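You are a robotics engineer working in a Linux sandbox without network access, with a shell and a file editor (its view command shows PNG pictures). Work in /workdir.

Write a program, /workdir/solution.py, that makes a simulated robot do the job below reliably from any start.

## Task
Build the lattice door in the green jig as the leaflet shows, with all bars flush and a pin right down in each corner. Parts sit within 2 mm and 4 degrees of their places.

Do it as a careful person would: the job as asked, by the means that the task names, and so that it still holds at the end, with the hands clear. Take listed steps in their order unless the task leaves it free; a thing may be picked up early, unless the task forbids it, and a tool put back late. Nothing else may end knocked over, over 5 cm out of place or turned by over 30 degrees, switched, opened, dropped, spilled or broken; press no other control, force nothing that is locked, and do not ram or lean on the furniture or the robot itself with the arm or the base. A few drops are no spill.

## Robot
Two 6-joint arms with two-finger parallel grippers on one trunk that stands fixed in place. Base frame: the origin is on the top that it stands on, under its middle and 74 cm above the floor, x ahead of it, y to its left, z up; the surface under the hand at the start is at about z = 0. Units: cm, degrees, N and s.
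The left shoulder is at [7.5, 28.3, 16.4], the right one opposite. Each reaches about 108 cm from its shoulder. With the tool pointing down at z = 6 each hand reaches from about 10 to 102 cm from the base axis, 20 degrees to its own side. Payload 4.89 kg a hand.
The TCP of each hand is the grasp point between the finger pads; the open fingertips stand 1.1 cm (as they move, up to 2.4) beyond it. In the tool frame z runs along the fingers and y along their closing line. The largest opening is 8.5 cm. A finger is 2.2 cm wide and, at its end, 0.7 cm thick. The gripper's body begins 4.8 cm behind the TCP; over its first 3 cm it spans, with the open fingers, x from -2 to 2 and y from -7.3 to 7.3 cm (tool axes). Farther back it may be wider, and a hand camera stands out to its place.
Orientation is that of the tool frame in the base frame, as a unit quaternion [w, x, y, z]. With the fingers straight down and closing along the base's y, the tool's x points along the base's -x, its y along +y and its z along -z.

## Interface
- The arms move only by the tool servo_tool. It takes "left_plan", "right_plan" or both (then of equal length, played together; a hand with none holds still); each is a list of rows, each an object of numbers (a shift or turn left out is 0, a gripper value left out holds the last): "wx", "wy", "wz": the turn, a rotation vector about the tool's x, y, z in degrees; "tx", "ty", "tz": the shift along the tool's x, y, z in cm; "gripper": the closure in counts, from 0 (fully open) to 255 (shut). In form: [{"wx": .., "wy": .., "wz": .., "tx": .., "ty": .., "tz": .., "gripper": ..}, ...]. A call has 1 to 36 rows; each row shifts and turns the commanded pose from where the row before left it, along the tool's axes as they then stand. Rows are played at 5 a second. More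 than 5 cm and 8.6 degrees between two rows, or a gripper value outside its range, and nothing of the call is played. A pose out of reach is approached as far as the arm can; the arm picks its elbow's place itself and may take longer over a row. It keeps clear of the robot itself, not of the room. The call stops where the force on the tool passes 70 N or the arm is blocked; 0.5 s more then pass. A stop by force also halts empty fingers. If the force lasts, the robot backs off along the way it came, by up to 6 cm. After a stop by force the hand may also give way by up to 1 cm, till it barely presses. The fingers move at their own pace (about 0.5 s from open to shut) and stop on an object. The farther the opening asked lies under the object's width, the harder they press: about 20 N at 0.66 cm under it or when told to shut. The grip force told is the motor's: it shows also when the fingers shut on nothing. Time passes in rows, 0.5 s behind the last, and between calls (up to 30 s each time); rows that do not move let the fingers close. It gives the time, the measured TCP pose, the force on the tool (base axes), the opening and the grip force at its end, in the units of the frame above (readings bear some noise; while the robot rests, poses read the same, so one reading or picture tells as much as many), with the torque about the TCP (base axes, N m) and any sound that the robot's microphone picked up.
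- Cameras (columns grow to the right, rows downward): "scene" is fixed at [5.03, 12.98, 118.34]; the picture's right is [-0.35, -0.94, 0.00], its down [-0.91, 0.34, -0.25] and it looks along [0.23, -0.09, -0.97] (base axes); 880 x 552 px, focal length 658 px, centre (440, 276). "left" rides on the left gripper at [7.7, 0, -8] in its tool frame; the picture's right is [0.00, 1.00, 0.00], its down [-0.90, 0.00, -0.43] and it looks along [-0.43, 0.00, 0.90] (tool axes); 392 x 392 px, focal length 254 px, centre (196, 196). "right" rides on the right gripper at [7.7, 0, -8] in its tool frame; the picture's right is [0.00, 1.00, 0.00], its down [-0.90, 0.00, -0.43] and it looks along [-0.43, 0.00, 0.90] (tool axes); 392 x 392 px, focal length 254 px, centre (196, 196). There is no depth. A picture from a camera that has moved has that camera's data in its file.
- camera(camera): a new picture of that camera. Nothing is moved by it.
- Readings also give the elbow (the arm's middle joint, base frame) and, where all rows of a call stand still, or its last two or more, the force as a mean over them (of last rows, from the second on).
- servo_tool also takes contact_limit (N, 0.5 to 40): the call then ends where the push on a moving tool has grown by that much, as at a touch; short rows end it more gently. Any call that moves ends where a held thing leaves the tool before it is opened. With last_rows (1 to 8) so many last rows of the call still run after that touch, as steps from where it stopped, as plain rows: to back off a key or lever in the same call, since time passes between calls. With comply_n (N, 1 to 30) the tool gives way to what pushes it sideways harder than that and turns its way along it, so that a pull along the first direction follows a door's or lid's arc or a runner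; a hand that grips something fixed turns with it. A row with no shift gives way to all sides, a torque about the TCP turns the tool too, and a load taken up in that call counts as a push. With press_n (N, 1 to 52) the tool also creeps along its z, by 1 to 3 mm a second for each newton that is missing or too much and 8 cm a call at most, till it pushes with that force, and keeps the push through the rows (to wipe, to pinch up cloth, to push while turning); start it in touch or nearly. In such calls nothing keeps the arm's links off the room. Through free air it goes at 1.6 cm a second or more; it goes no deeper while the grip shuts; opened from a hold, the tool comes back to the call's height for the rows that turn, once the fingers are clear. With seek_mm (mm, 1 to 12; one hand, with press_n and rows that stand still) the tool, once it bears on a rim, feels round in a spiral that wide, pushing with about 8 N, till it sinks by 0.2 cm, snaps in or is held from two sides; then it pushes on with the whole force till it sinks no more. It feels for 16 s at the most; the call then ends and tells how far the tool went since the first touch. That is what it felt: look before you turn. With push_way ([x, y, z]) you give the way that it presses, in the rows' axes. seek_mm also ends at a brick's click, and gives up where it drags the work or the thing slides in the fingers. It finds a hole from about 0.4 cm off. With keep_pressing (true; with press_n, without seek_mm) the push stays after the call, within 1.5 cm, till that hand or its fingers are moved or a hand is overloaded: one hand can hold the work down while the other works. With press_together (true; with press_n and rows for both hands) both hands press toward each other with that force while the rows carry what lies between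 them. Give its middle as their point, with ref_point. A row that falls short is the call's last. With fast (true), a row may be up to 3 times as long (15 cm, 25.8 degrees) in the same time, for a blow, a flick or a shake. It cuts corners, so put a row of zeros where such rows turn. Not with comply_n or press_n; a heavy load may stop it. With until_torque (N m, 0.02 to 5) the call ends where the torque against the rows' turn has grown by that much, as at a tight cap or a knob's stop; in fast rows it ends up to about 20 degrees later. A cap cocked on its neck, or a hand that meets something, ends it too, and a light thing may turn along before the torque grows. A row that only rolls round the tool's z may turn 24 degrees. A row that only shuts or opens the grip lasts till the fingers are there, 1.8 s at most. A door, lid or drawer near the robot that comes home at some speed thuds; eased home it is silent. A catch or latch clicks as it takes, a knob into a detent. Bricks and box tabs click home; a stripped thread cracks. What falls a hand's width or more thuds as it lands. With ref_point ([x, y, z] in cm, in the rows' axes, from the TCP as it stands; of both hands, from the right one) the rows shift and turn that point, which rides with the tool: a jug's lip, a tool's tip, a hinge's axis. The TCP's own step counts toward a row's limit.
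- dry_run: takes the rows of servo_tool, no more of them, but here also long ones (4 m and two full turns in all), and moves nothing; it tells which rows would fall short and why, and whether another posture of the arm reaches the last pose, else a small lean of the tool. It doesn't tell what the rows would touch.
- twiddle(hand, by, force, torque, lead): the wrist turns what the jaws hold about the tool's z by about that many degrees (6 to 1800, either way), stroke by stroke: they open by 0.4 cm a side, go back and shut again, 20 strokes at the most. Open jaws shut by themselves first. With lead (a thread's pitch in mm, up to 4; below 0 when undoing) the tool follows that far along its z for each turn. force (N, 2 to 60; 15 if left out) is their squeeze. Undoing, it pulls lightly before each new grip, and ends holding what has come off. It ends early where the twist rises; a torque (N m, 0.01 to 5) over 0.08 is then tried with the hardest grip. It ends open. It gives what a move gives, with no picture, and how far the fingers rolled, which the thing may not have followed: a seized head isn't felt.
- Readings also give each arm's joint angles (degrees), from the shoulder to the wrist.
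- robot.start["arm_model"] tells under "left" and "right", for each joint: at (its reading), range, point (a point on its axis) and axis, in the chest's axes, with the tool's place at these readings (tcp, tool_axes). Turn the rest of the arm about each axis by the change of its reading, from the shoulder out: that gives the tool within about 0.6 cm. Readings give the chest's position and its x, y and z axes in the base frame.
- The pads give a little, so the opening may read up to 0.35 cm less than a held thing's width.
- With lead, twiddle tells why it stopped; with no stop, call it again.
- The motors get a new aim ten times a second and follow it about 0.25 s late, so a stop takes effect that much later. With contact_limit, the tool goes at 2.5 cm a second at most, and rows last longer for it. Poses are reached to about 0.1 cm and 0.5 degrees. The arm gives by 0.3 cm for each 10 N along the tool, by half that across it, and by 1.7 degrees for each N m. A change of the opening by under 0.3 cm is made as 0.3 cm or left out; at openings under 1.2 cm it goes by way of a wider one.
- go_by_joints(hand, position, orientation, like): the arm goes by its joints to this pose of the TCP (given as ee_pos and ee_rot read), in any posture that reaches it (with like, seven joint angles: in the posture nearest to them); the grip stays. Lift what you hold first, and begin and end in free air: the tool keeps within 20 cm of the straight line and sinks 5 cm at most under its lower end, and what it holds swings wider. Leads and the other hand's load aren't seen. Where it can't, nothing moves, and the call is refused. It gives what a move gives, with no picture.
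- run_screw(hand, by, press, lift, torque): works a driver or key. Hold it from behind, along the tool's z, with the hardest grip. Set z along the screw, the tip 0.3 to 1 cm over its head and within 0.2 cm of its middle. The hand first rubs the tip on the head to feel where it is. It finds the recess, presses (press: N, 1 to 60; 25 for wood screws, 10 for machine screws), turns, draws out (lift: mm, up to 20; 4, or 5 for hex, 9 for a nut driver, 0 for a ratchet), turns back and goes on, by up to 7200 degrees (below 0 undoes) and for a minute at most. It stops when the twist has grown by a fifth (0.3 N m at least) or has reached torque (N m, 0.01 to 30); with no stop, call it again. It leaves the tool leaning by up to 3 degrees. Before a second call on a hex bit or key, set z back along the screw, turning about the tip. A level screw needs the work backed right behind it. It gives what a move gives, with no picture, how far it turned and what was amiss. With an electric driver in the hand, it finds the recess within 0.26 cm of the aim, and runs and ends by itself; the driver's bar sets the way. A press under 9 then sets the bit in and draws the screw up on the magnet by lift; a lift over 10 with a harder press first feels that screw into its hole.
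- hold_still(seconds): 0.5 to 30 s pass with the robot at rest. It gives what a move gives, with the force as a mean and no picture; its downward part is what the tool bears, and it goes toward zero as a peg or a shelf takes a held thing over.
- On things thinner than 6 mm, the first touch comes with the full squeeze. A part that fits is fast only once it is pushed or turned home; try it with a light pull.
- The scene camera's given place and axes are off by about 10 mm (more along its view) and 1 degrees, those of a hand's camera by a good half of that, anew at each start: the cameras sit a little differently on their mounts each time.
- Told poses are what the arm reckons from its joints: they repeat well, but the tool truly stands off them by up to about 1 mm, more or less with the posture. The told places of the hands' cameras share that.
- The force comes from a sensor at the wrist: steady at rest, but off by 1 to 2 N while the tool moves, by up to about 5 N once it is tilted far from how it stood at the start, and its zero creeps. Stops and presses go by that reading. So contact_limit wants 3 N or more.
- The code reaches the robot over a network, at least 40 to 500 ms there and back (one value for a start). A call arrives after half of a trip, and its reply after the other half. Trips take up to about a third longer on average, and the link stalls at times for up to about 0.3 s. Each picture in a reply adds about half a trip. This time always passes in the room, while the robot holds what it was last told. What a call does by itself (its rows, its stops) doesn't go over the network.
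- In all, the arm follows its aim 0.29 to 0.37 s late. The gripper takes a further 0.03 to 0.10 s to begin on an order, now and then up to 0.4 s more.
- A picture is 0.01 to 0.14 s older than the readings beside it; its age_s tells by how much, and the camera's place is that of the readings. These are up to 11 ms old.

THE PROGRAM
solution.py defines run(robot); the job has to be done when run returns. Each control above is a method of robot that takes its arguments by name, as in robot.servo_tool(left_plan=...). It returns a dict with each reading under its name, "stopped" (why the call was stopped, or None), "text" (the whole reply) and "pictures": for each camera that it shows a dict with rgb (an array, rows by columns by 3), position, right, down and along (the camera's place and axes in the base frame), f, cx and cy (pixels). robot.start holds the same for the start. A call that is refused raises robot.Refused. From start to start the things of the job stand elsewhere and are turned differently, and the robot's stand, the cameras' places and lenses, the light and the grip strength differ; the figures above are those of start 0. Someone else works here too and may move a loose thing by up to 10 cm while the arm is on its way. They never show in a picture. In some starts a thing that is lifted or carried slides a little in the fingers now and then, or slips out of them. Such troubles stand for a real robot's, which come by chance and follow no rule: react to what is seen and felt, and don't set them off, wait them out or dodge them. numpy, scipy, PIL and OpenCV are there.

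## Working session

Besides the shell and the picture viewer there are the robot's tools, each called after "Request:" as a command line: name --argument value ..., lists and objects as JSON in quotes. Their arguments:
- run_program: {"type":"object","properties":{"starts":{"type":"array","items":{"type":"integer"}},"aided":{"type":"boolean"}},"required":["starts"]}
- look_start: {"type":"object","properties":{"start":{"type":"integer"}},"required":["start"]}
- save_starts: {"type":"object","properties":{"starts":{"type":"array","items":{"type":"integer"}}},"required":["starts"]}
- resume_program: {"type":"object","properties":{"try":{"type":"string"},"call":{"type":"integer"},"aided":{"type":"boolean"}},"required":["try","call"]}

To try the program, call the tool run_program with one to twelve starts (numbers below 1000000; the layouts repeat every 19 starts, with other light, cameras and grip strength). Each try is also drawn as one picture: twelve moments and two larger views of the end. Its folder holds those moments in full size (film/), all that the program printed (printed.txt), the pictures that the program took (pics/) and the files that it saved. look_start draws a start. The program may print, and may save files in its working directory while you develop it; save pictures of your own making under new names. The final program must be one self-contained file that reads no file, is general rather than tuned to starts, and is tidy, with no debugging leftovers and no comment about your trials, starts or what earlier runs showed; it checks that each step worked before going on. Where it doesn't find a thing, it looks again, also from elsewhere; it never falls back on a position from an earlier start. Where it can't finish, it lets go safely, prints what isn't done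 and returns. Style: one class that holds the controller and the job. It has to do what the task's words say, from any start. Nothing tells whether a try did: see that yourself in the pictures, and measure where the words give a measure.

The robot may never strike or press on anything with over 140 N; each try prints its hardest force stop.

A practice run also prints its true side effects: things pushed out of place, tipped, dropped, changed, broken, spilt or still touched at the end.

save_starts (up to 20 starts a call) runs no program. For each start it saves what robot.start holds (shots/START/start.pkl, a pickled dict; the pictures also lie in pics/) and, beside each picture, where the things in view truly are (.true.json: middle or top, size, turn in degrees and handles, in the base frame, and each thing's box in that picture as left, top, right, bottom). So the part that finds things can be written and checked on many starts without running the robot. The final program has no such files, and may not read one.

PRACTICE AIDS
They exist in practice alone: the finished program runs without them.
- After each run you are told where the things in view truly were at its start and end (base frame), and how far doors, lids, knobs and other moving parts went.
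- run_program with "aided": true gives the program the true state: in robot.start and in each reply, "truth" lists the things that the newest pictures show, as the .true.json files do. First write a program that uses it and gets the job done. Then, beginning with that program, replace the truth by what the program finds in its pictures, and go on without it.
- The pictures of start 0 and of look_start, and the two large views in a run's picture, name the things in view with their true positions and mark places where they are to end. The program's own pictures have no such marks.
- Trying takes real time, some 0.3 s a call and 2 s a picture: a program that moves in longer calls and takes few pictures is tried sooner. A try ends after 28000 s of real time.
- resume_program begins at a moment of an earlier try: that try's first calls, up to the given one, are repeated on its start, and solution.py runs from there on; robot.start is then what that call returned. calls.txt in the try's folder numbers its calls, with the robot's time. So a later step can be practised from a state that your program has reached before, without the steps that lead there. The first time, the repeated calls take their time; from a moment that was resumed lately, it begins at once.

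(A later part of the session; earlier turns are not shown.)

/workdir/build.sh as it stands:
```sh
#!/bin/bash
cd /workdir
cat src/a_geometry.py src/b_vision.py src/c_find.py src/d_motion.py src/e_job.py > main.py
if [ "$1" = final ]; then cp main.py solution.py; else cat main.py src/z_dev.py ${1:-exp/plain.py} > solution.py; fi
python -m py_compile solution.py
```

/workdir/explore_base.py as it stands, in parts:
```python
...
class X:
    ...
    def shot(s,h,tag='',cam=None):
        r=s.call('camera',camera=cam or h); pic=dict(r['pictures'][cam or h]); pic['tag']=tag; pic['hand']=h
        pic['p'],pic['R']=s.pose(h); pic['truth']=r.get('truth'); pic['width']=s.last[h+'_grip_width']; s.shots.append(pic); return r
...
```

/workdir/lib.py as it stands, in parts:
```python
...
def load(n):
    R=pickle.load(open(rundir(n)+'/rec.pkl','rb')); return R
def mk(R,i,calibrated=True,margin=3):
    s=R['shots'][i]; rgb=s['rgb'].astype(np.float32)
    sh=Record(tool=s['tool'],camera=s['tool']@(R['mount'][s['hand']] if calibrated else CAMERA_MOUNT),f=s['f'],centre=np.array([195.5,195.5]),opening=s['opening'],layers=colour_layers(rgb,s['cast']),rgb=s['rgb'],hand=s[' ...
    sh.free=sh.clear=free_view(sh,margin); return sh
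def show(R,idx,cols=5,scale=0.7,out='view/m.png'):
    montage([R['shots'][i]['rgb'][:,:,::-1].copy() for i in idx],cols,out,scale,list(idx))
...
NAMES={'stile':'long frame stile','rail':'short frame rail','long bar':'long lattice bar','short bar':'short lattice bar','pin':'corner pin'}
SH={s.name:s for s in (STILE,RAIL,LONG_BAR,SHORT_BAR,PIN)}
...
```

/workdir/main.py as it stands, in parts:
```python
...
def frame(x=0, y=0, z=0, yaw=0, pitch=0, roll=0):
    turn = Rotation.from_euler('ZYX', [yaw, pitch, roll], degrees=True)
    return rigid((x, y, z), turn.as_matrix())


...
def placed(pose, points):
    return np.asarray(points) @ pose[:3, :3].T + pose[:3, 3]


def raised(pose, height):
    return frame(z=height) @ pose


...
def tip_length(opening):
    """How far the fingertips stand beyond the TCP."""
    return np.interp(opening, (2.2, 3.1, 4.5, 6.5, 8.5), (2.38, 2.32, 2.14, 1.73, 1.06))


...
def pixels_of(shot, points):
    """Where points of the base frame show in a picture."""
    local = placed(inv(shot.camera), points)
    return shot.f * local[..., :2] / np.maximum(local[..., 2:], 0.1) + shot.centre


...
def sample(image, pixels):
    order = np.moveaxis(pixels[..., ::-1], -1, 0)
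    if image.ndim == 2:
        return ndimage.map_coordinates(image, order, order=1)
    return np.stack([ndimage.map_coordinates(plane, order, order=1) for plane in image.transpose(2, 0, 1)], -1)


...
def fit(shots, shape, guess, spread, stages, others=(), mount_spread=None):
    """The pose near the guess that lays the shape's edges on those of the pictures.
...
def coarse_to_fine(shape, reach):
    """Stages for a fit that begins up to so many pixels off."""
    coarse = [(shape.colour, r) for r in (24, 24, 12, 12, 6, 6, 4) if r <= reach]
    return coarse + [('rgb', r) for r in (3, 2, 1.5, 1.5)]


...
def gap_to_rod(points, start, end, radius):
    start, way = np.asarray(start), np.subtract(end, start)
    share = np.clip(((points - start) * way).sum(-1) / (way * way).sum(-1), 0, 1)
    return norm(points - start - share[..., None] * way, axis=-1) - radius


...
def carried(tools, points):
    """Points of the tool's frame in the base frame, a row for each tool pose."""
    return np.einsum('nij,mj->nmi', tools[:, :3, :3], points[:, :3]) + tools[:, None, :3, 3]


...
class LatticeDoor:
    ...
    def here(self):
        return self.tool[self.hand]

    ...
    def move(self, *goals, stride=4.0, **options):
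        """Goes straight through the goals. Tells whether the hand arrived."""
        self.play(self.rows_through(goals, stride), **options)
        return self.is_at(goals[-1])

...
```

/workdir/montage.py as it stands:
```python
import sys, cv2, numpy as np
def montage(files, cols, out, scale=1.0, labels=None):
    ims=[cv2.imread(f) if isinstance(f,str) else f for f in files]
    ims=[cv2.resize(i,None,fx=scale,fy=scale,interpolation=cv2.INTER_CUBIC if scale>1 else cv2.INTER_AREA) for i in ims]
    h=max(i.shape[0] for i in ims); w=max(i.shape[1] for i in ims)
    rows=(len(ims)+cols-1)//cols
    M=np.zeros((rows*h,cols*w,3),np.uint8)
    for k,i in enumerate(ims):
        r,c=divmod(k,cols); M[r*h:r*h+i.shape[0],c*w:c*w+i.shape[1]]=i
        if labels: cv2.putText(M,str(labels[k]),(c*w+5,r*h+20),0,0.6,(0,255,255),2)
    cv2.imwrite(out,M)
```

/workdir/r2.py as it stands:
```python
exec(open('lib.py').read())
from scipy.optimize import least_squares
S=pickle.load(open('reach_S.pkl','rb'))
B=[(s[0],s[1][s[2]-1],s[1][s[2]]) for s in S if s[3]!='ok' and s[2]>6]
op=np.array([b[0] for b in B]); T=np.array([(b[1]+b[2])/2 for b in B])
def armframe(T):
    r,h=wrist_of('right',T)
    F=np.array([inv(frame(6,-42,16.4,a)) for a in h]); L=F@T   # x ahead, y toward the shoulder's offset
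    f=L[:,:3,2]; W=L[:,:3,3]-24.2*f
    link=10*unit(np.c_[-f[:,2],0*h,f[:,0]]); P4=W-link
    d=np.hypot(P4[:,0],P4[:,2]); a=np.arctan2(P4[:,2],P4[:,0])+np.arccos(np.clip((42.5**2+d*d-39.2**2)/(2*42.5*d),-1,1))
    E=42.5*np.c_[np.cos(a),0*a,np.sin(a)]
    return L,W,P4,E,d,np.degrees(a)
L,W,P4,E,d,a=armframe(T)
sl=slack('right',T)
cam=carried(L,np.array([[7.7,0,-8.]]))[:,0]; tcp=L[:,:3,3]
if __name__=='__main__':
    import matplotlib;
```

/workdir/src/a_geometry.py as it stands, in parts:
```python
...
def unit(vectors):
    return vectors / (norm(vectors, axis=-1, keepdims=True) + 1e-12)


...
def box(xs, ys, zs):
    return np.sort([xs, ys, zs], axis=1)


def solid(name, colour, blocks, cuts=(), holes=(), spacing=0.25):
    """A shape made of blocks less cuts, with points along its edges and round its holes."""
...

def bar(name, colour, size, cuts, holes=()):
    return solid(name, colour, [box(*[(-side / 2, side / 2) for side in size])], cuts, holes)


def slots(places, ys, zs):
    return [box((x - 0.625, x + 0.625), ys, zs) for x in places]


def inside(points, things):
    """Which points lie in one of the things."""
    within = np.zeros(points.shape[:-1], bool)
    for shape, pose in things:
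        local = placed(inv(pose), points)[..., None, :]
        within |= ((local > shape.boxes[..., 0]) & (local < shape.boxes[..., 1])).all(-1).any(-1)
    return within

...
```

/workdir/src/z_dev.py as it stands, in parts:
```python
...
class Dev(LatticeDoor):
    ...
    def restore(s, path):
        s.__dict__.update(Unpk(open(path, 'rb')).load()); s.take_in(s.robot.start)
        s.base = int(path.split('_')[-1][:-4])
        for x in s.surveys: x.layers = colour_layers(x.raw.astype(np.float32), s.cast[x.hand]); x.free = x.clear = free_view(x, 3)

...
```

```bash
cd /workdir; cat > r3.py <<'E'
exec(open('r2.py').read().split("if __name__")[0])
keep=sl<8
L,W,P4,E,d,a,op,sl=[v[keep] for v in (L,W,P4,E,d,a,op,sl)]
def terms(p,L=L,E=E,d=d,op=op):
    y0,y1,dmin,rc,cx,cz,r0,r1,r2,r3,rf,ru,rb=p
    pts=carried(L,np.array([[0,0,-2],[0,0,-8],[0,0,-13],[0,0,-20],[cx,0,cz]]))
    fing=np.stack([L[:,:3,3]+u*(op[:,None]/2+1)*L[:,:3,1]-3*L[:,:3,2] for u in (-1,1)],1)
    pts=np.concatenate([pts,fing],1); rad=np.array([r0,r1,r2,r3,rc,rf,rf])
    sh=gap_to_rod(pts,(0,y0,0),(0,y1,0),0)-rad
    up=gap_to_rod(pts,np.array((0,13.7,0))+0*E[:,None],np.array((0,13.7,0))+E[:,None],0)-rad+ru
    ba=gap_to_rod(pts,(0,0,-16),(0,0,0),0)-rad+rb
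    return np.c_[sh,up.min(1),ba.min(1),d-dmin]
def res(p): return terms(p).min(1)
p0=np.array([0,16,15,10,7.7,-8,9,11,11,11,9,1,0.])
best=None
rng=np.random.default_rng(0)
for k in range(12):
    r=least_squares(res,p0+rng.normal(0,1,len(p0))*(k>0),loss='soft_l1',f_scale=0.4)
    if best is None or r.cost<best.cost: best=r
p=best.x; print(p.round(2),best.cost); t=terms(p); print(np.bincount(t.argmin(1)))
e=res(p); print(np.percentile(e,[0,1,5,25,50,75,95,99,100]).round(2))
for k in range(t.shape[1]):
    m=t.argmin(1)==k
    if m.any(): print(k,m.sum(),np.percentile(e[m],[0,5,50,95,100]).round(1), 'min of term',t[:,k].min().round(1))
E
python r3.py
```

```text
[ 13.38  13.38  15.15  10.67   7.61 -10.31  12.26  14.48   8.63  12.23  11.1    1.42  -0.56] 139.5612891247876
[ 98 177   0   0 151  71 102   0 238 356]
[-3.3  -1.97 -1.13 -0.37  0.    0.35  1.03  1.8   4.03]
0 98 [-2.7 -1.9 -0.2  0.9  3.6] min of term -2.7
1 177 [-2.2 -1.3  0.   1.3  3. ] min of term -2.2
4 151 [-0.8 -0.6  0.   0.8  2. ] min of term -0.9
5 71 [-1.6 -0.9  0.2  1.3  2.6] min of term -1.6
6 102 [-1.2 -0.8 -0.   0.8  1.4] min of term -1.2
8 238 [-3.3 -1.7 -0.   1.4  4. ] min of term -3.3
9 356 [-1.2 -0.5  0.   0.5  3.3] min of term -1.2
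```

```bash
cd /workdir; cat > r3.py <<'E'
exec(open('r2.py').read().split("if __name__")[0])
keep=sl<8
L,W,P4,E,d,a,op,sl=[v[keep] for v in (L,W,P4,E,d,a,op,sl)]
def hb(o,p):
    side, tip = o / 2, tip_length(o)
    pairs = [(0.9, side + 0.3, tip - 0.2, 0.2), (-0.9, side + 0.3, tip - 0.2, 0.2), (0, side + 1.2, -3, p[0]),
             (0, max(side + 1.3, 3.8), -6.5, p[1]), (8, 1, -9.5, p[2])]
    trunk = [(0, 0, z, r) for z,r in zip((-11, -15, -19, -24),(p[3],4.3,4.3,4.3))]
    return np.array([(x, u * y, z, radius) for x, y, z, radius in pairs for u in (-1, 1)] + trunk)
def terms(p):
    y0,dmin,rs,rb,hb_=p[:5]
    out=np.zeros((len(L),3)); 
    for o in (8.53,1.5):
        m=op==o; b=hb(o,p[5:] if len(p)>5 else (1.6,2,2.3,4.3)); pts=carried(L[m],b)
        out[m,0]=(norm(pts-(0,y0,0),axis=-1)-b[:,3]-rs).min(1)
        out[m,1]=(gap_to_rod(pts,(0,0,-16),(0,0,hb_),0)-b[:,3]-rb).min(1)
    out[:,2]=d-dmin
    return out
def res(p): return terms(p).min(1)
for p0 in (np.array([13.4,15.2,9,9,0.]),np.array([13.4,15.2,9,9,0.,1.6,2,2.3,4.3])):
    r=least_squares(res,p0,loss='soft_l1',f_scale=0.4); p=r.x; print(p.round(2),r.cost); t=terms(p)
    e=res(p); print(np.percentile(e,[0,1,5,25,50,75,95,99,100]).round(2))
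    for k in range(t.shape[1]):
        m=t.argmin(1)==k
        if m.any(): print(k,m.sum(),np.percentile(e[m],[0,5,50,95,100]).round(1), 'min of term',t[:,k].min().round(1))
cam=carried(L,np.array([[7.7,0,-8.]]))[:,0]; tcp=L[:,:3,3]
for i in np.argsort(-e)[:8]: print(e[i].round(1),t[i].round(1),op[i],'tcp',tcp[i].round(1),'cam',cam[i].round(1),'W',W[i].round(1),'P4',P4[i][[0,2]].round(1),'a',a[i].round())
E
python r3.py
```

```text
[13.4  15.15  8.52  9.27 -0.98] 176.78266975414977
[-2.58 -1.9  -1.49 -0.44  0.01  0.41  1.12  1.68  4.88]
0 602 [-2.3 -1.6  0.   1.2  4.5] min of term -2.3
1 245 [-2.6 -1.6  0.   1.2  4.9] min of term -2.6
2 346 [-1.2 -0.5  0.   0.5  3.3] min of term -1.2
[13.32 15.15  8.77  9.39 -0.83  1.68  2.29  0.87  5.16] 99.07810588112773
[-2.7  -1.38 -0.78 -0.3  -0.    0.3   0.89  1.41  4.64]
0 605 [-1.3 -0.7 -0.   0.9  4.3] min of term -1.3
1 238 [-2.7 -1.4  0.   1.   4.6] min of term -2.7
2 350 [-1.2 -0.5  0.   0.5  3.3] min of term -1.2
4.6 [4.8 4.6 8.5] 8.53 tcp [17.4 10.7  0.6] cam [22.1  6.6  9.7] W [14.4 13.3 24.4] P4 [ 4.5 23.2] a 145.0
4.3 [ 4.3  8.7 14.2] 1.5 tcp [14.5 14.6  4.3] cam [20.1  8.5 11.7] W [15.5 13.3 28.4] P4 [ 5.5 28.9] a 142.0
3.5 [ 3.5  5.9 10.2] 1.5 tcp [14.7 12.1  0.8] cam [ 9.2 17.9  8.5] W [14.6 13.3 25. ] P4 [ 4.6 25. ] a 144.0
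3.3 [5.5 9.5 3.3] 1.5 tcp [21.  16.1 -1.7] cam [13.8 21.2  5. ] W [13.5 13.3 21.1] P4 [ 4. 18.] a 145.0
2.8 [ 2.8  5.4 10.2] 1.5 tcp [14.4  7.7  1.1] cam [20.3 14.5  7.6] W [14.9 13.3 24.6] P4 [ 4.9 24.8] a 144.0
2.8 [2.8 4.3 9.7] 8.53 tcp [15.2 13.1  0.1] cam [ 8.9 17.6  8.1] W [15.1 13.3 24.3] P4 [ 5.1 24.3] a 143.0
2.6 [ 2.6 11.6 13.9] 8.53 tcp [14.1 16.3  4.2] cam [18.8 21.6 12.8] W [14.9 13.3 28.3] P4 [ 4.9 28.6] a 143.0
2.5 [ 2.5  5.6 12.9] 1.5 tcp [12.4 11.3  2.6] cam [ 5.7 13.3 11.2] W [14.9 13.3 26.6] P4 [ 4.9 27.7] a 144.0
```

```bash
cd /workdir; cat > exp/tilt.py <<'E'

def experiment(job):
    job.restore('/workdir/runs/011_start2/state_199.pkl') if os.path.exists('/workdir/runs/011_start2/state_199.pkl') else print('no state')
    job.hand = 'left'
    def tell(tag):
        r = job.robot.camera(camera='left')
        p = job.here[:3, 3]
        t = min([t for t in r['truth'] if t['name'] == 'long lattice bar'], key=lambda t: norm(np.array(t['centre']) - p))
        print(tag, p.round(2), t)
    tell('closed')
    for k in range(3):
        job.move(raised(job.here, 1.8), stride=2.2); tell('lift')
    job.robot.hold_still(seconds=3); tell('wait')
    job.move(frame(0, -10, 0) @ job.here); tell('side')
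    job.move(frame(*job.here[:3, 3], 45) @ frame(*-job.here[:3, 3]) @ job.here); tell('turn')
    job.move(frame(*job.here[:3, 3], 45) @ frame(*-job.here[:3, 3]) @ job.here); tell('turn')
E
./build.sh exp/tilt.py; grep -n '^ *20[5-8]\b' runs/011_start2/calls.txt | cut -c1-150
```

```text
205:205 345.0 s servo_tool
206:206 346.1 s servo_tool
207:207 349.8 s servo_tool
208:208 349.9 s camera
```

Request:
resume_program --try "011_start2" --call 206 --aided true

```text
start 2: the program ran to its end; ended at 360 s after 15 calls; force stops 0; side effects: lt long1 is still touched; picture: runs/013_start2/film.png
truly, at the start (base frame, cm): long frame stile middle [23.3, 21.0, 0.9], turned 11.0 degrees; short frame rail middle [8.8, 1.8, 0.9], turned -93.0 degrees; long frame stile middle [36.0, 29.1, 0.9], turned 0.0 degrees; short frame rail middle [32.8, -21.6, 0.9], turned -2.0 degrees; long lattice bar middle [25.3, 34.6, 0.6], turned 1.0 degrees; long lattice bar middle [27.5, 39.8, 0.6], turned -5.0 degrees; long lattice bar middle [31.5, 49.0, 0.6], turned 169.0 degrees; short lattice bar middle [31.7, -28.3, 0.6], turned 4.0 degrees; short lattice bar middle [45.4, -35.5, 0.6], turned 13.0 degrees; short lattice bar middle [33.7, -48.0, 0.6], turned 69.0 degrees; short lattice bar middle [48.7, -1.8, 0.6], turned -89.0 degrees; corner pin middle [33.7, -37.6, 1.6], turned -23.0 degrees; leaflet middle [63.4, 3.6, 13.3], turned -93.0 degrees
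truly, at the end (base frame, cm): long frame stile middle [38.7, 0.0, 2.1], turned -90.0 degrees; short frame rail middle [30.0, 13.7, 2.1], turned 0.0 degrees; short frame rail middle [30.0, -13.7, 2.1], turned -180.0 degrees; long lattice bar middle [25.3, 34.6, 0.6], turned 1.0 degrees; long lattice bar middle [27.8, 29.3, 5.9], turned 84.0 degrees; long lattice bar middle [30.0, 0.0, 2.4], turned 90.0 degrees; short lattice bar middle [31.7, -28.3, 0.6], turned 4.0 degrees; short lattice bar middle [45.4, -35.5, 0.6], turned 13.0 degrees; short lattice bar middle [33.7, -48.0, 0.6], turned 69.0 degrees; short lattice bar middle [48.7, -1.8, 0.6], turned -89.0 degrees; setting block middle [64.0, 52.0, 1.5], turned -102.0 degrees; leaflet middle [63.4, 3.6, 13.3], turned -93.0 degrees
built 9 ['  #14 l[6]  t=359 p=[27.87, 29.75, 8.09] F=[-0.3, -1.2, -0.4] T=[0.17, -0.05, 0.01] w=1.21/21.3  ', "turn [27.87 29.75  8.09] {'name': 'long lattice bar', 'centre': [27.8, 29.3, 5.9], 'size': [26.4, 1.2, 1.2], 'yaw': 84.0, 'tilt': 14, 'foot_top_z': [2.1, 9.6]}", 'real 45.9839084148407 calls 15']
```

```bash
cd /workdir; sed "s/'name.*'centre'//; s/'size[^]]*],//" runs/013_start2/log.txt | cut -c1-170
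```

```text
closed [27.86 39.81  2.76] {: [27.5, 39.8, 0.6],  'yaw': -5.0, 'tilt': 0, 'foot_top_z': [0.0, 1.2]}
  #2 l[1]  t=348 p=[27.85, 39.77, 4.57] F=[0.1, -0.9, 0.1] T=[0.13, 0.01, -0.05] w=1.21/21.0  
lift [27.85 39.77  4.57] {: [27.4, 39.8, 2.4],  'yaw': -6.0, 'tilt': 0, 'foot_top_z': [1.8, 3.0]}
  #4 l[1]  t=349 p=[27.81, 39.76, 6.29] F=[0.1, -0.2, -0.9] T=[0.02, -0.14, -0.04] w=1.21/20.6  
lift [27.81 39.76  6.29] {: [27.4, 39.8, 4.1],  'yaw': -6.0, 'tilt': 6, 'foot_top_z': [2.2, 6.1]}
  #6 l[1]  t=350 p=[27.79, 39.74, 8.1] F=[-0.1, -0.6, -0.3] T=[0.07, -0.05, -0.03] w=1.21/20.8  
lift [27.79 39.74  8.1 ] {: [27.4, 39.8, 5.9],  'yaw': -6.0, 'tilt': 14, 'foot_top_z': [2.1, 9.7]}
  #8 r[0] {'seconds': 3} t=354 p=[51.06, -32.98, 57.58] F=[-0.9, -1.04, 0.32] T=[0.13, -0.1, -0.01] w=8.52/0.0  
wait [27.79 39.74  8.1 ] {: [27.4, 39.8, 5.9],  'yaw': -6.0, 'tilt': 14, 'foot_top_z': [2.1, 9.7]}
  #10 l[3]  t=355 p=[27.87, 29.74, 8.09] F=[-0.4, -0.5, 0.5] T=[0.06, -0.07, -0.02] w=1.21/20.5  
side [27.87 29.74  8.09] {: [27.5, 29.8, 5.8],  'yaw': -6.0, 'tilt': 14, 'foot_top_z': [2.0, 9.7]}
  #12 l[6]  t=357 p=[27.9, 29.74, 8.07] F=[-0.2, -0.8, 0.0] T=[0.13, -0.05, -0.03] w=1.21/21.0  
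turn [27.9  29.74  8.07] {: [27.6, 29.5, 5.8],  'yaw': 40.0, 'tilt': 14, 'foot_top_z': [2.0, 9.6]}
  #14 l[6]  t=359 p=[27.87, 29.75, 8.09] F=[-0.3, -1.2, -0.4] T=[0.17, -0.05, 0.01] w=1.21/21.3  
turn [27.87 29.75  8.09] {: [27.8, 29.3, 5.9],  'yaw': 84.0, 'tilt': 14, 'foot_top_z': [2.1, 9.6]}
real 45.9839084148407 calls 15
```

```bash
cd /workdir; cat > t4.py <<'E'
exec(open('lib.py').read())
R=load((11,11)); out=[]
for i in (24,62):
    sh=mk(R,i); im=np.uint8(255*(sh.rgb[:,:,::-1]/255.)**0.55); sc=4
    im=cv2.resize(im,None,fx=sc,fy=sc,interpolation=cv2.INTER_CUBIC)
    o=sh.opening; tip=tip_length(o)
    for u in (1,):
      for x,c in ((1.1,(0,255,0)),):
        for h in (0,1,2,3,4):
            for t in (0,0.7,1.2,1.7,2.2,2.7):
                p=pixels_of(sh,placed(sh.tool,(x,u*(o/2+t),tip-h)))
                cv2.circle(im,tuple(((p+.5)*sc).astype(int).tolist()),3,c,-1)
    out.append(im[210*sc:370*sc,180*sc:330*sc])
cv2.imwrite('view/m.png',np.hstack(out))
E
python t4.py
```

```text
(no output)
```

View /workdir/view/m.png

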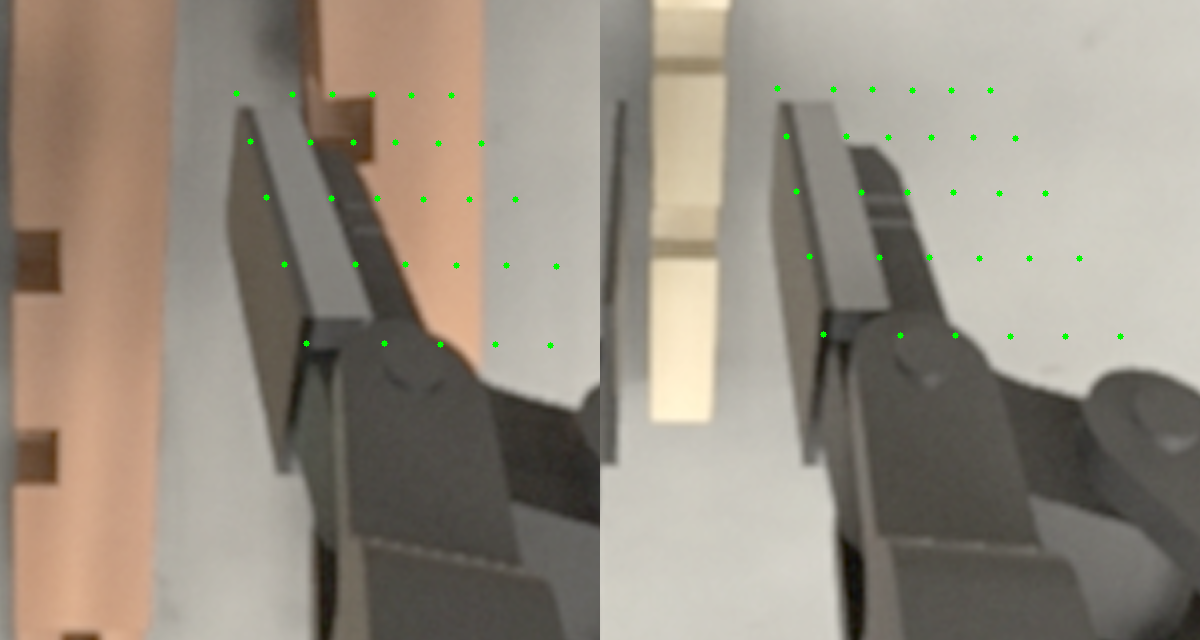

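```bash
cd /workdir; grep -n 'shot' runs/011_start16/log.txt | sed -n '38,48p' | tr '\n' ' '; cat > t4.py <<'E'
exec(open('lib.py').read())
R=load((11,16)); show(R,[40,41,42,43,44,45],3,1.0)
print([t for t in R['shots'][41]['truth'] if 'pin' in t['name'] or 'hold' in t['name']])
E
python t4.py
```

```text
160:  #115 shot 37 163:  #117 shot 38 169:  #120 shot 39 175:  #124 shot 40 187:  #131 shot 41 190:  #133 shot 42 195:  #136 shot 43 200:  #140 shot 44 203:  #142 shot 45 211:  #148 shot 46 219:  #154 shot 47 [{'name': 'corner pin', 'centre': [21.3, -24.0, 1.3], 'size': [0.8, 0.8, 3.2], 'yaw': 100.0, 'tilt': 48, 'foot_top_z': [-0.2, 2.7]}, {'name': 'corner pin', 'centre': [24.0, -29.2, 2.0], 'size': [0.8, 0.8, 3.2], 'yaw': -90.0, 'tilt': 0, 'foot_top_z': [0.4, 3.6]}, {'name': 'corner pin', 'centre': [24.0, -32.8, 2.0], 'size': [0.8, 0.8, 3.2], 'yaw': -90.0, 'tilt': 0, 'foot_top_z': [0.4, 3.6]}, {'name': 'corner pin', 'centre': [16.2, -39.9, 1.6], 'size': [0.8, 0.8, 3.2], 'yaw': 24.0, 'tilt': 0, 'foot_top_z': [0.0, 3.2]}]
```

View /workdir/view/m.png

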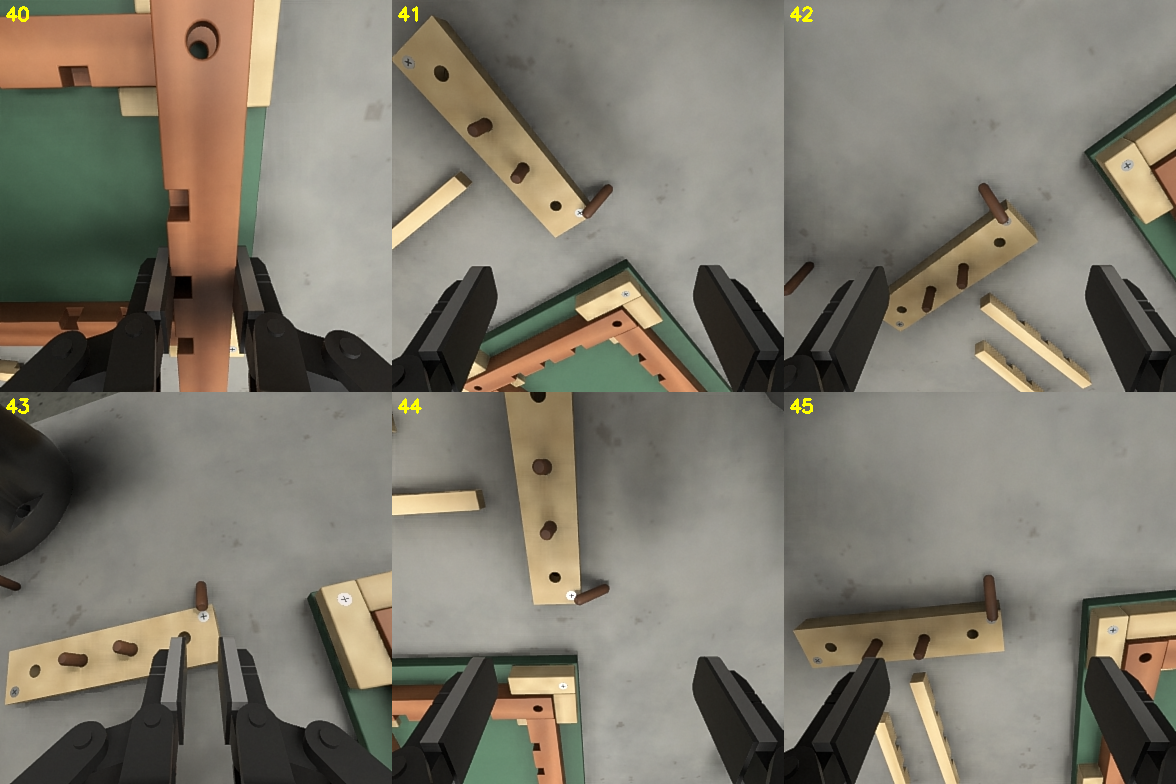

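```bash
cd /workdir; cp -r src old/src_v2; python - <<'E'
p='src/a_geometry.py'; s=open(p).read()
s=s.replace('''def bar(name, colour, size, cuts, holes=()):
    return solid(name, colour, [box(*[(-side / 2, side / 2) for side in size])], cuts, holes)
''','''def bar(name, colour, size, cuts, holes=()):
    """A bar along x. Its probes are lines on its faces that run into the cuts, with the faces' normals."""
    shape = solid(name, colour, [box(*[(-side / 2, side / 2) for side in size])], cuts, holes)
    probes = []
    for cut, (axis, across), side in product(cuts, ((1, 2), (2, 1)), (0, 1)):
        if abs(cut[axis, side]) > shape.half[axis] - 0.01:
            inner, outer = sorted(cut[0], key=abs)
            for offset in np.arange(cut[across, 0] + 0.2, cut[across, 1] - 0.15, 0.2):
                line = np.zeros((24, 3))
                line[:, 0] = inner + np.sign(outer - inner) * np.linspace(-0.4, 1.65, 24)
                line[:, axis], line[:, across] = cut[axis, side], offset
                probes.append((line, (2 * side - 1) * np.eye(3)[axis]))
    shape.probes, shape.probe_normals = map(np.array, zip(*probes))
    return shape
''')
open(p,'w').write(s)
E
./build.sh; cat > f3.py <<'E'
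exec(open('lib.py').read())
def steps(shot,shape,pose):
    lines=placed(pose,shape.probes); px=pixels_of(shot,lines)
    facing=(unit(shot.camera[:3,3]-lines[:,12])*(shape.probe_normals@pose[:3,:3].T)).sum(1)
    keep=(facing>0.3)&(sample(shot.free,px).min(1)>0.5)
    c=sample(shot.layers['rgb'],px[keep])
    if not keep.any(): return np.zeros((0,3))
    st=norm(c[:,3:]-c[:,:-3],axis=2).max(1); lev=c[:,:3].mean((1,2))
    return np.c_[st,lev,facing[keep]]
rows={}
for st in (0,1,2,4,5,7,8,11,12,14,16):
    R=load((11,st))
    for i,s in enumerate(R['shots']):
        if i<22: continue
        sh=None
        for t in s['truth'] or []:
            n=[k for k,v in NAMES.items() if v==t['name']]
            if not n or n[0]=='pin' or t['tilt']!=0: continue
            shape=SH[n[0]]; pose=frame(*t['centre'],t['yaw'])
            if s['load'] is None and t['centre'][2]>1: continue
            if s['load'] is not None and (t['centre'][2]<5 or norm(t['centre']-s['tool'][:3,3])>8): continue
            sh=sh or mk(R,i)
            px=pixels_of(sh,pose[:3,3])
            if s['load'] is None and norm(px-196)>40: continue
            pose=fit([sh],shape,pose,(.2,.2,.003,.01,.01,1),coarse_to_fine(shape,0))
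            for roll in (0,90,180,270):
                if shape.colour=='red' and roll%180: continue
                key=(n[0],'hand' if s['load'] else 'table',roll)
                r=steps(sh,shape,pose@frame(roll=roll)); r=r[r[:,2]>0.6]
                rows.setdefault(key,[]).append(r)
            if shape.colour=='red':
                r=steps(sh,shape,pose@frame(yaw=180)); rows.setdefault((n[0],'hand' if s['load'] else 'table',999),[]).append(r[r[:,2]>0.6])
for k in sorted(rows):
    r=np.concatenate(rows[k])
    if len(r): print(k,len(rows[k]),len(r),'rel',np.percentile(r[:,0]/(r[:,1]+20),[2,10,25,50,75,90,98]).round(2),'abs',np.percentile(r[:,0],[2,10,50,90,98]).round())
E
time python f3.py
```

```text
('long bar', 'hand', 0) 19 185 rel [0.44 0.51 0.6  0.75 0.96 1.04 1.1 ] abs [ 53.  64. 105. 187. 212.]
('long bar', 'hand', 90) 19 68 rel [0.45 0.52 0.58 0.74 0.97 1.03 1.08] abs [ 58.  67. 113. 191. 218.]
('long bar', 'hand', 270) 19 78 rel [0.42 0.5  0.6  0.74 0.94 1.02 1.09] abs [ 51.  63.  99. 173. 199.]
('long bar', 'table', 0) 46 915 rel [0.24 0.41 0.57 0.72 0.87 1.01 1.15] abs [ 56.  85. 139. 196. 222.]
('long bar', 'table', 90) 46 366 rel [0.25 0.42 0.56 0.72 0.88 0.99 1.14] abs [ 57.  82. 141. 196. 219.]
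('long bar', 'table', 270) 46 366 rel [0.24 0.41 0.56 0.72 0.85 1.01 1.14] abs [ 53.  86. 136. 197. 223.]
('rail', 'hand', 0) 14 86 rel [0.77 0.91 1.02 1.15 1.31 1.68 2.11] abs [ 62.  74. 116. 150. 172.]
('rail', 'hand', 180) 14 108 rel [0.02 0.03 0.04 0.08 0.79 1.18 1.34] abs [  3.   4.   9. 139. 179.]
('rail', 'hand', 999) 14 86 rel [0.03 0.05 0.07 0.1  0.16 0.38 0.85] abs [ 4.  5. 11. 32. 46.]
('rail', 'table', 0) 37 333 rel [0.57 0.71 0.84 0.99 1.1  1.18 1.33] abs [ 44.  62. 107. 154. 180.]
('rail', 'table', 180) 37 876 rel [0.02 0.03 0.04 0.08 0.79 1.1  1.3 ] abs [  2.   3.   8. 137. 181.]
('rail', 'table', 999) 37 333 rel [0.02 0.02 0.03 0.05 0.08 0.12 0.23] abs [ 2.  3.  6. 12. 23.]
('short bar', 'hand', 90) 32 159 rel [0.02 0.03 0.04 0.23 0.31 0.39 0.51] abs [ 4.  6. 19. 46. 86.]
('short bar', 'hand', 180) 32 386 rel [0.02 0.03 0.04 0.21 0.29 0.39 0.53] abs [ 4.  5. 18. 55. 79.]
('short bar', 'hand', 270) 32 134 rel [0.02 0.03 0.03 0.2  0.27 0.42 0.64] abs [ 4.  5. 17. 58. 75.]
('short bar', 'table', 0) 98 22 rel [0.52 0.55 0.62 0.68 0.75 0.82 0.95] abs [42. 49. 66. 91. 98.]
('short bar', 'table', 90) 98 600 rel [0.01 0.02 0.02 0.03 0.04 0.06 0.09] abs [ 2.  3.  5. 10. 13.]
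('short bar', 'table', 180) 98 1531 rel [0.01 0.02 0.02 0.03 0.04 0.06 0.11] abs [ 2.  3.  5. 10. 14.]
('short bar', 'table', 270) 98 681 rel [0.01 0.02 0.02 0.03 0.05 0.11 0.68] abs [ 2.  3.  6. 13. 67.]
('stile', 'hand', 0) 19 93 rel [0.59 0.69 0.79 0.89 1.05 1.25 1.39] abs [ 39.  48.  79. 139. 172.]
('stile', 'hand', 999) 19 95 rel [0.03 0.04 0.05 0.07 0.12 0.13 0.15] abs [ 4.  4.  7. 11. 12.]
('stile', 'table', 0) 44 1008 rel [0.07 0.14 0.29 0.92 1.11 1.25 1.39] abs [  8.  19. 107. 172. 204.]
('stile', 'table', 999) 44 1008 rel [0.02 0.02 0.04 0.07 0.26 0.95 1.31] abs [  2.   4.   8. 122. 194.]
real	0m29.049s
user	0m28.516s
sys	0m0.592s
```

```bash
cd /workdir && ls && wc -l src/*.py && cat build.sh && cat src/a_geometry.py
```

```text
__pycache__
build.sh
dimfit.py
ev.sh
exp
explore_base.py
f1.pkl
f1.py
f1r.pkl
f2.py
f3.py
lg.sh
lib.py
main.py
montage.py
old
ortho.py
pics
r1.py
r2.py
r3.py
reach_S.pkl
runs
seg.sh
shots
solution.py
src
start0
stub.py
t.py
t0.py
t1.py
t2.py
t3.py
t4.py
truth.py
view
  206 src/a_geometry.py
  241 src/b_vision.py
  177 src/c_find.py
  250 src/d_motion.py
  486 src/e_job.py
   65 src/z_dev.py
 1425 total
#!/bin/bash
cd /workdir
cat src/a_geometry.py src/b_vision.py src/c_find.py src/d_motion.py src/e_job.py > main.py
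if [ "$1" = final ]; then cp main.py solution.py; else cat main.py src/z_dev.py ${1:-exp/plain.py} > solution.py; fi
python -m py_compile solution.py
"""Builds the lattice door in its jig: stiles, rails, pins, long bars, short bars.

Lengths are in cm and angles in degrees. A pose is a 4 x 4 matrix in the base frame.
All things are found with the hand cameras, which are first calibrated on the jig.
"""
from itertools import product
from types import SimpleNamespace as Record

import cv2
import numpy as np
from numpy.linalg import inv, norm
from scipy import ndimage
from scipy.spatial import cKDTree
from scipy.spatial.transform import Rotation


# ---------------------------------------------------------------- poses

def rigid(place, rotation):
    pose = np.eye(4)
    pose[:3, :3], pose[:3, 3] = rotation, place
    return pose


def frame(x=0, y=0, z=0, yaw=0, pitch=0, roll=0):
    turn = Rotation.from_euler('ZYX', [yaw, pitch, roll], degrees=True)
    return rigid((x, y, z), turn.as_matrix())


def pose_of(step):
    """The pose for six numbers: a shift and a rotation vector."""
    return rigid(step[:3], Rotation.from_rotvec(step[3:], degrees=True).as_matrix())


def step_between(start, end):
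    """The shift and rotation vector from one pose to another, in the first one's axes."""
    change = inv(start) @ end
    return np.r_[change[:3, 3], Rotation.from_matrix(change[:3, :3]).as_rotvec(degrees=True)]


def placed(pose, points):
    return np.asarray(points) @ pose[:3, :3].T + pose[:3, 3]


def raised(pose, height):
    return frame(z=height) @ pose


def yaw_of(pose):
    return np.degrees(np.arctan2(pose[1, 0], pose[0, 0]))


def wrapped(angle):
    return (angle + 180) % 360 - 180


def unit(vectors):
    return vectors / (norm(vectors, axis=-1, keepdims=True) + 1e-12)


# ---------------------------------------------------------------- shapes

def box(xs, ys, zs):
    return np.sort([xs, ys, zs], axis=1)


def solid(name, colour, blocks, cuts=(), holes=(), spacing=0.25):
    """A shape made of blocks less cuts, with points along its edges and round its holes."""
    boxes = np.round([*blocks, *cuts], 6)
    grid = [np.unique(boxes[:, axis]) for axis in range(3)]
    filled = np.zeros([len(lines) - 1 for lines in grid], bool)
    for number, bounds in enumerate(boxes):
        inside = tuple(slice(*np.searchsorted(grid[axis], bounds[axis])) for axis in range(3))
        filled[inside] = number < len(blocks)

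    edges = []
    for axes in ((0, 1, 2), (1, 2, 0), (2, 0, 1)):
        along, first, second = np.eye(3)[list(axes)]
        a, b, c = (grid[axis] for axis in axes)
        cells = np.pad(filled, 1).transpose(axes)[1:-1]
        for i, j, k in np.ndindex(len(a) - 1, len(b), len(c)):
            around = cells[i, j:j + 2, k:k + 2]
            if around.sum() % 2 == 0:
                continue
            sides = (1 - 2 * np.argwhere(around)[0]) * (around.sum() == 1)
            count = max(1, round((a[i + 1] - a[i]) / spacing))
            for t in a[i] + (np.arange(count) + 0.5) / count * (a[i + 1] - a[i]):
                point = t * along + b[j] * first + c[k] * second
                edges.append((point, along, sides[0] * first, sides[1] * second))
    for centre, angle in product(holes, np.arange(12) * np.pi / 6):
        spoke = np.array([np.cos(angle), np.sin(angle), 0])
        edges.append((centre + 0.42 * spoke, np.cross((0, 0, 1), spoke), np.zeros(3), np.zeros(3)))

    runs = []
    for j, k in np.ndindex(filled.shape[1:]):
        ends = np.flatnonzero(np.diff(np.pad(filled[:, j, k], 1))).reshape(-1, 2)
        runs += [box(grid[0][pair], grid[1][j:j + 2], grid[2][k:k + 2]) for pair in ends]
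    half = np.array([np.abs(lines).max() for lines in grid])
    return Record(name=name, colour=colour, half=half, edges=np.array(edges), boxes=np.array(runs))


def bar(name, colour, size, cuts, holes=()):
    """A bar along x. Its probes are lines on its faces that run into the cuts, with the faces' normals."""
    shape = solid(name, colour, [box(*[(-side / 2, side / 2) for side in size])], cuts, holes)
    probes = []
    for cut, (axis, across), side in product(cuts, ((1, 2), (2, 1)), (0, 1)):
        if abs(cut[axis, side]) > shape.half[axis] - 0.01:
            inner, outer = sorted(cut[0], key=abs)
            for offset in np.arange(cut[across, 0] + 0.2, cut[across, 1] - 0.15, 0.2):
                line = np.zeros((24, 3))
                line[:, 0] = inner + np.sign(outer - inner) * np.linspace(-0.4, 1.65, 24)
                line[:, axis], line[:, across] = cut[axis, side], offset
                probes.append((line, (2 * side - 1) * np.eye(3)[axis]))
    shape.probes, shape.probe_normals = map(np.array, zip(*probes))
    return shape


def slots(places, ys, zs):
    return [box((x - 0.625, x + 0.625), ys, zs) for x in places]


def inside(points, things):
    """Which points lie in one of the things."""
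    within = np.zeros(points.shape[:-1], bool)
    for shape, pose in things:
        local = placed(inv(pose), points)[..., None, :]
        within |= ((local > shape.boxes[..., 0]) & (local < shape.boxes[..., 1])).all(-1).any(-1)
    return within


LONG_BAR_LINES, SHORT_BAR_LINES = (0, -3.8, 3.8), (-4.4, 4.4, -8.4, 8.4)
CORNERS = list(product((-1, 1), repeat=2))

JIG = solid('jig', 'green', [box((-17.2, 17.2), (-12.2, 12.2), (0, 1.2))] + [
    box(np.multiply(xs, u), np.multiply(ys, v), (1.2, top)) for u, v in CORNERS
    for xs, ys, top in (((15.03, 17), (6.4, 12), 2.6), ((11.2, 17), (10.03, 12), 2.6),
                        ((9.8, 11.8), (5.96, 7.36), 1.7))], spacing=0.5)
STILE = bar('stile', 'red', (30, 2.6, 1.8),
            slots(SHORT_BAR_LINES, (-1.3, -0.48), (-0.3, 0.9))
            + [box((12.37 * u, 15 * u), (-1.3, 1.3), (0, 0.9)) for u in (-1, 1)],
            [(13.7, 0, 0), (-13.7, 0, 0)])
RAIL = bar('rail', 'red', (20, 2.6, 1.8),
           slots(LONG_BAR_LINES, (-1.3, -0.48), (-0.3, 0.9))
           + [box((7.37 * u, 10 * u), (-1.3, 1.3), (-0.9, 0)) for u in (-1, 1)],
           [(8.7, 0, 0.9), (-8.7, 0, 0.9)])
LONG_BAR = bar('long bar', 'wood', (26.4, 1.2, 1.2), slots(SHORT_BAR_LINES, (-0.6, 0.6), (0, 0.6)))
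SHORT_BAR = bar('short bar', 'wood', (16.4, 1.2, 1.2), slots(LONG_BAR_LINES, (-0.6, 0.6), (-0.6, 0)))
PIN = Record(name='pin', colour='red', half=np.array([0.4, 0.4, 1.6]),
             boxes=np.array([box((-0.3, 0.3), (-0.3, 0.3), (-1.6, 1.6))]),
             rings=np.array([(r * np.cos(a), r * np.sin(a), z * u)
                             for r, z in ((0.4, 1.5), (0.3, 1.6)) for u in (-1, 1)
                             for a in np.arange(32) * np.pi / 16]))

# The leaflet's steps: each part with the pose of its middle in the jig's frame.
STEPS = ([(STILE, frame(0, 8.7, 2.1)), (STILE, frame(0, -8.7, 2.1, yaw=180))]
         + [(RAIL, frame(13.7 * u, 0, 2.1, yaw=-90 * u)) for u in (-1, 1)]
         + [(PIN, frame(13.7 * u, 8.7 * v, 2.8)) for u, v in CORNERS]
         + [(LONG_BAR, frame(0, y, 2.4)) for y in LONG_BAR_LINES]
         + [(SHORT_BAR, frame(x, 0, 2.4, yaw=90)) for x in SHORT_BAR_LINES])


# ---------------------------------------------------------------- the robot's build

BASES = {'left': np.array([6., 42.]), 'right': np.array([6., -42.])}
SIDES = {'left': 1, 'right': -1}
OTHER = {'left': 'right', 'right': 'left'}
DOWN = frame(pitch=180)
CAMERA_MOUNT = frame(7.7, 0, -8, pitch=-25.48) @ frame(yaw=90)
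WIDE_OPEN = 8.53
FINGER_HALF_WIDTH = 1.1


def tip_length(opening):
    """How far the fingertips stand beyond the TCP."""
    return np.interp(opening, (2.2, 3.1, 4.5, 6.5, 8.5), (2.38, 2.32, 2.14, 1.73, 1.06))


def corners_of(bounds):
    return np.array(list(product(*bounds)), float)


def wrist_of(hand, tools):
    """For tool poses, the wrist's distance from the arm's base axis and the arm's heading."""
    offset = tools[..., :2, 3] - 24.2 * tools[..., :2, 2] - BASES[hand]
    radius = norm(offset, axis=-1)
    swing = np.arcsin(np.minimum(13.3 / np.maximum(radius, 1e-6), 1))
    return radius, np.degrees(np.arctan2(offset[..., 1], offset[..., 0]) + SIDES[hand] * swing)


def shoulder_hull(hand, tool):
    """Points whose hull covers the arm's shoulder."""
    across = frame(*BASES[hand], yaw=wrist_of(hand, tool)[1] - 90 * SIDES[hand])
    ring = np.arange(8) * np.pi / 4
    return placed(across, [(x, 6.5 * np.cos(a), 16.4 + 6.5 * np.sin(a)) for x in (-6, 20) for a in ring])


def gripper_hulls(opening):
    """Sets of points in the tool's frame whose hulls cover what the camera sees of the hand."""
    tip, inner = tip_length(opening), opening / 2
    hulls = [corners_of(((-2, 2.6), (-2.5, 2.5), (-6, -4.8)))]
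    for side in (-1, 1):
        end = corners_of(((-1.1, 1.1), (inner, inner + 0.75), (tip,)))
        root = corners_of(((-1.2, 1.2), (inner, inner + 1.1), (tip - 3.7,)))
        knuckle = corners_of(((-2, 2), (inner - 0.3, inner + 3.4), (tip - 5.6, -5.5)))
        hulls += [np.r_[end, root] * (1, side, 1), np.r_[root, knuckle] * (1, side, 1)]
    return hulls
```

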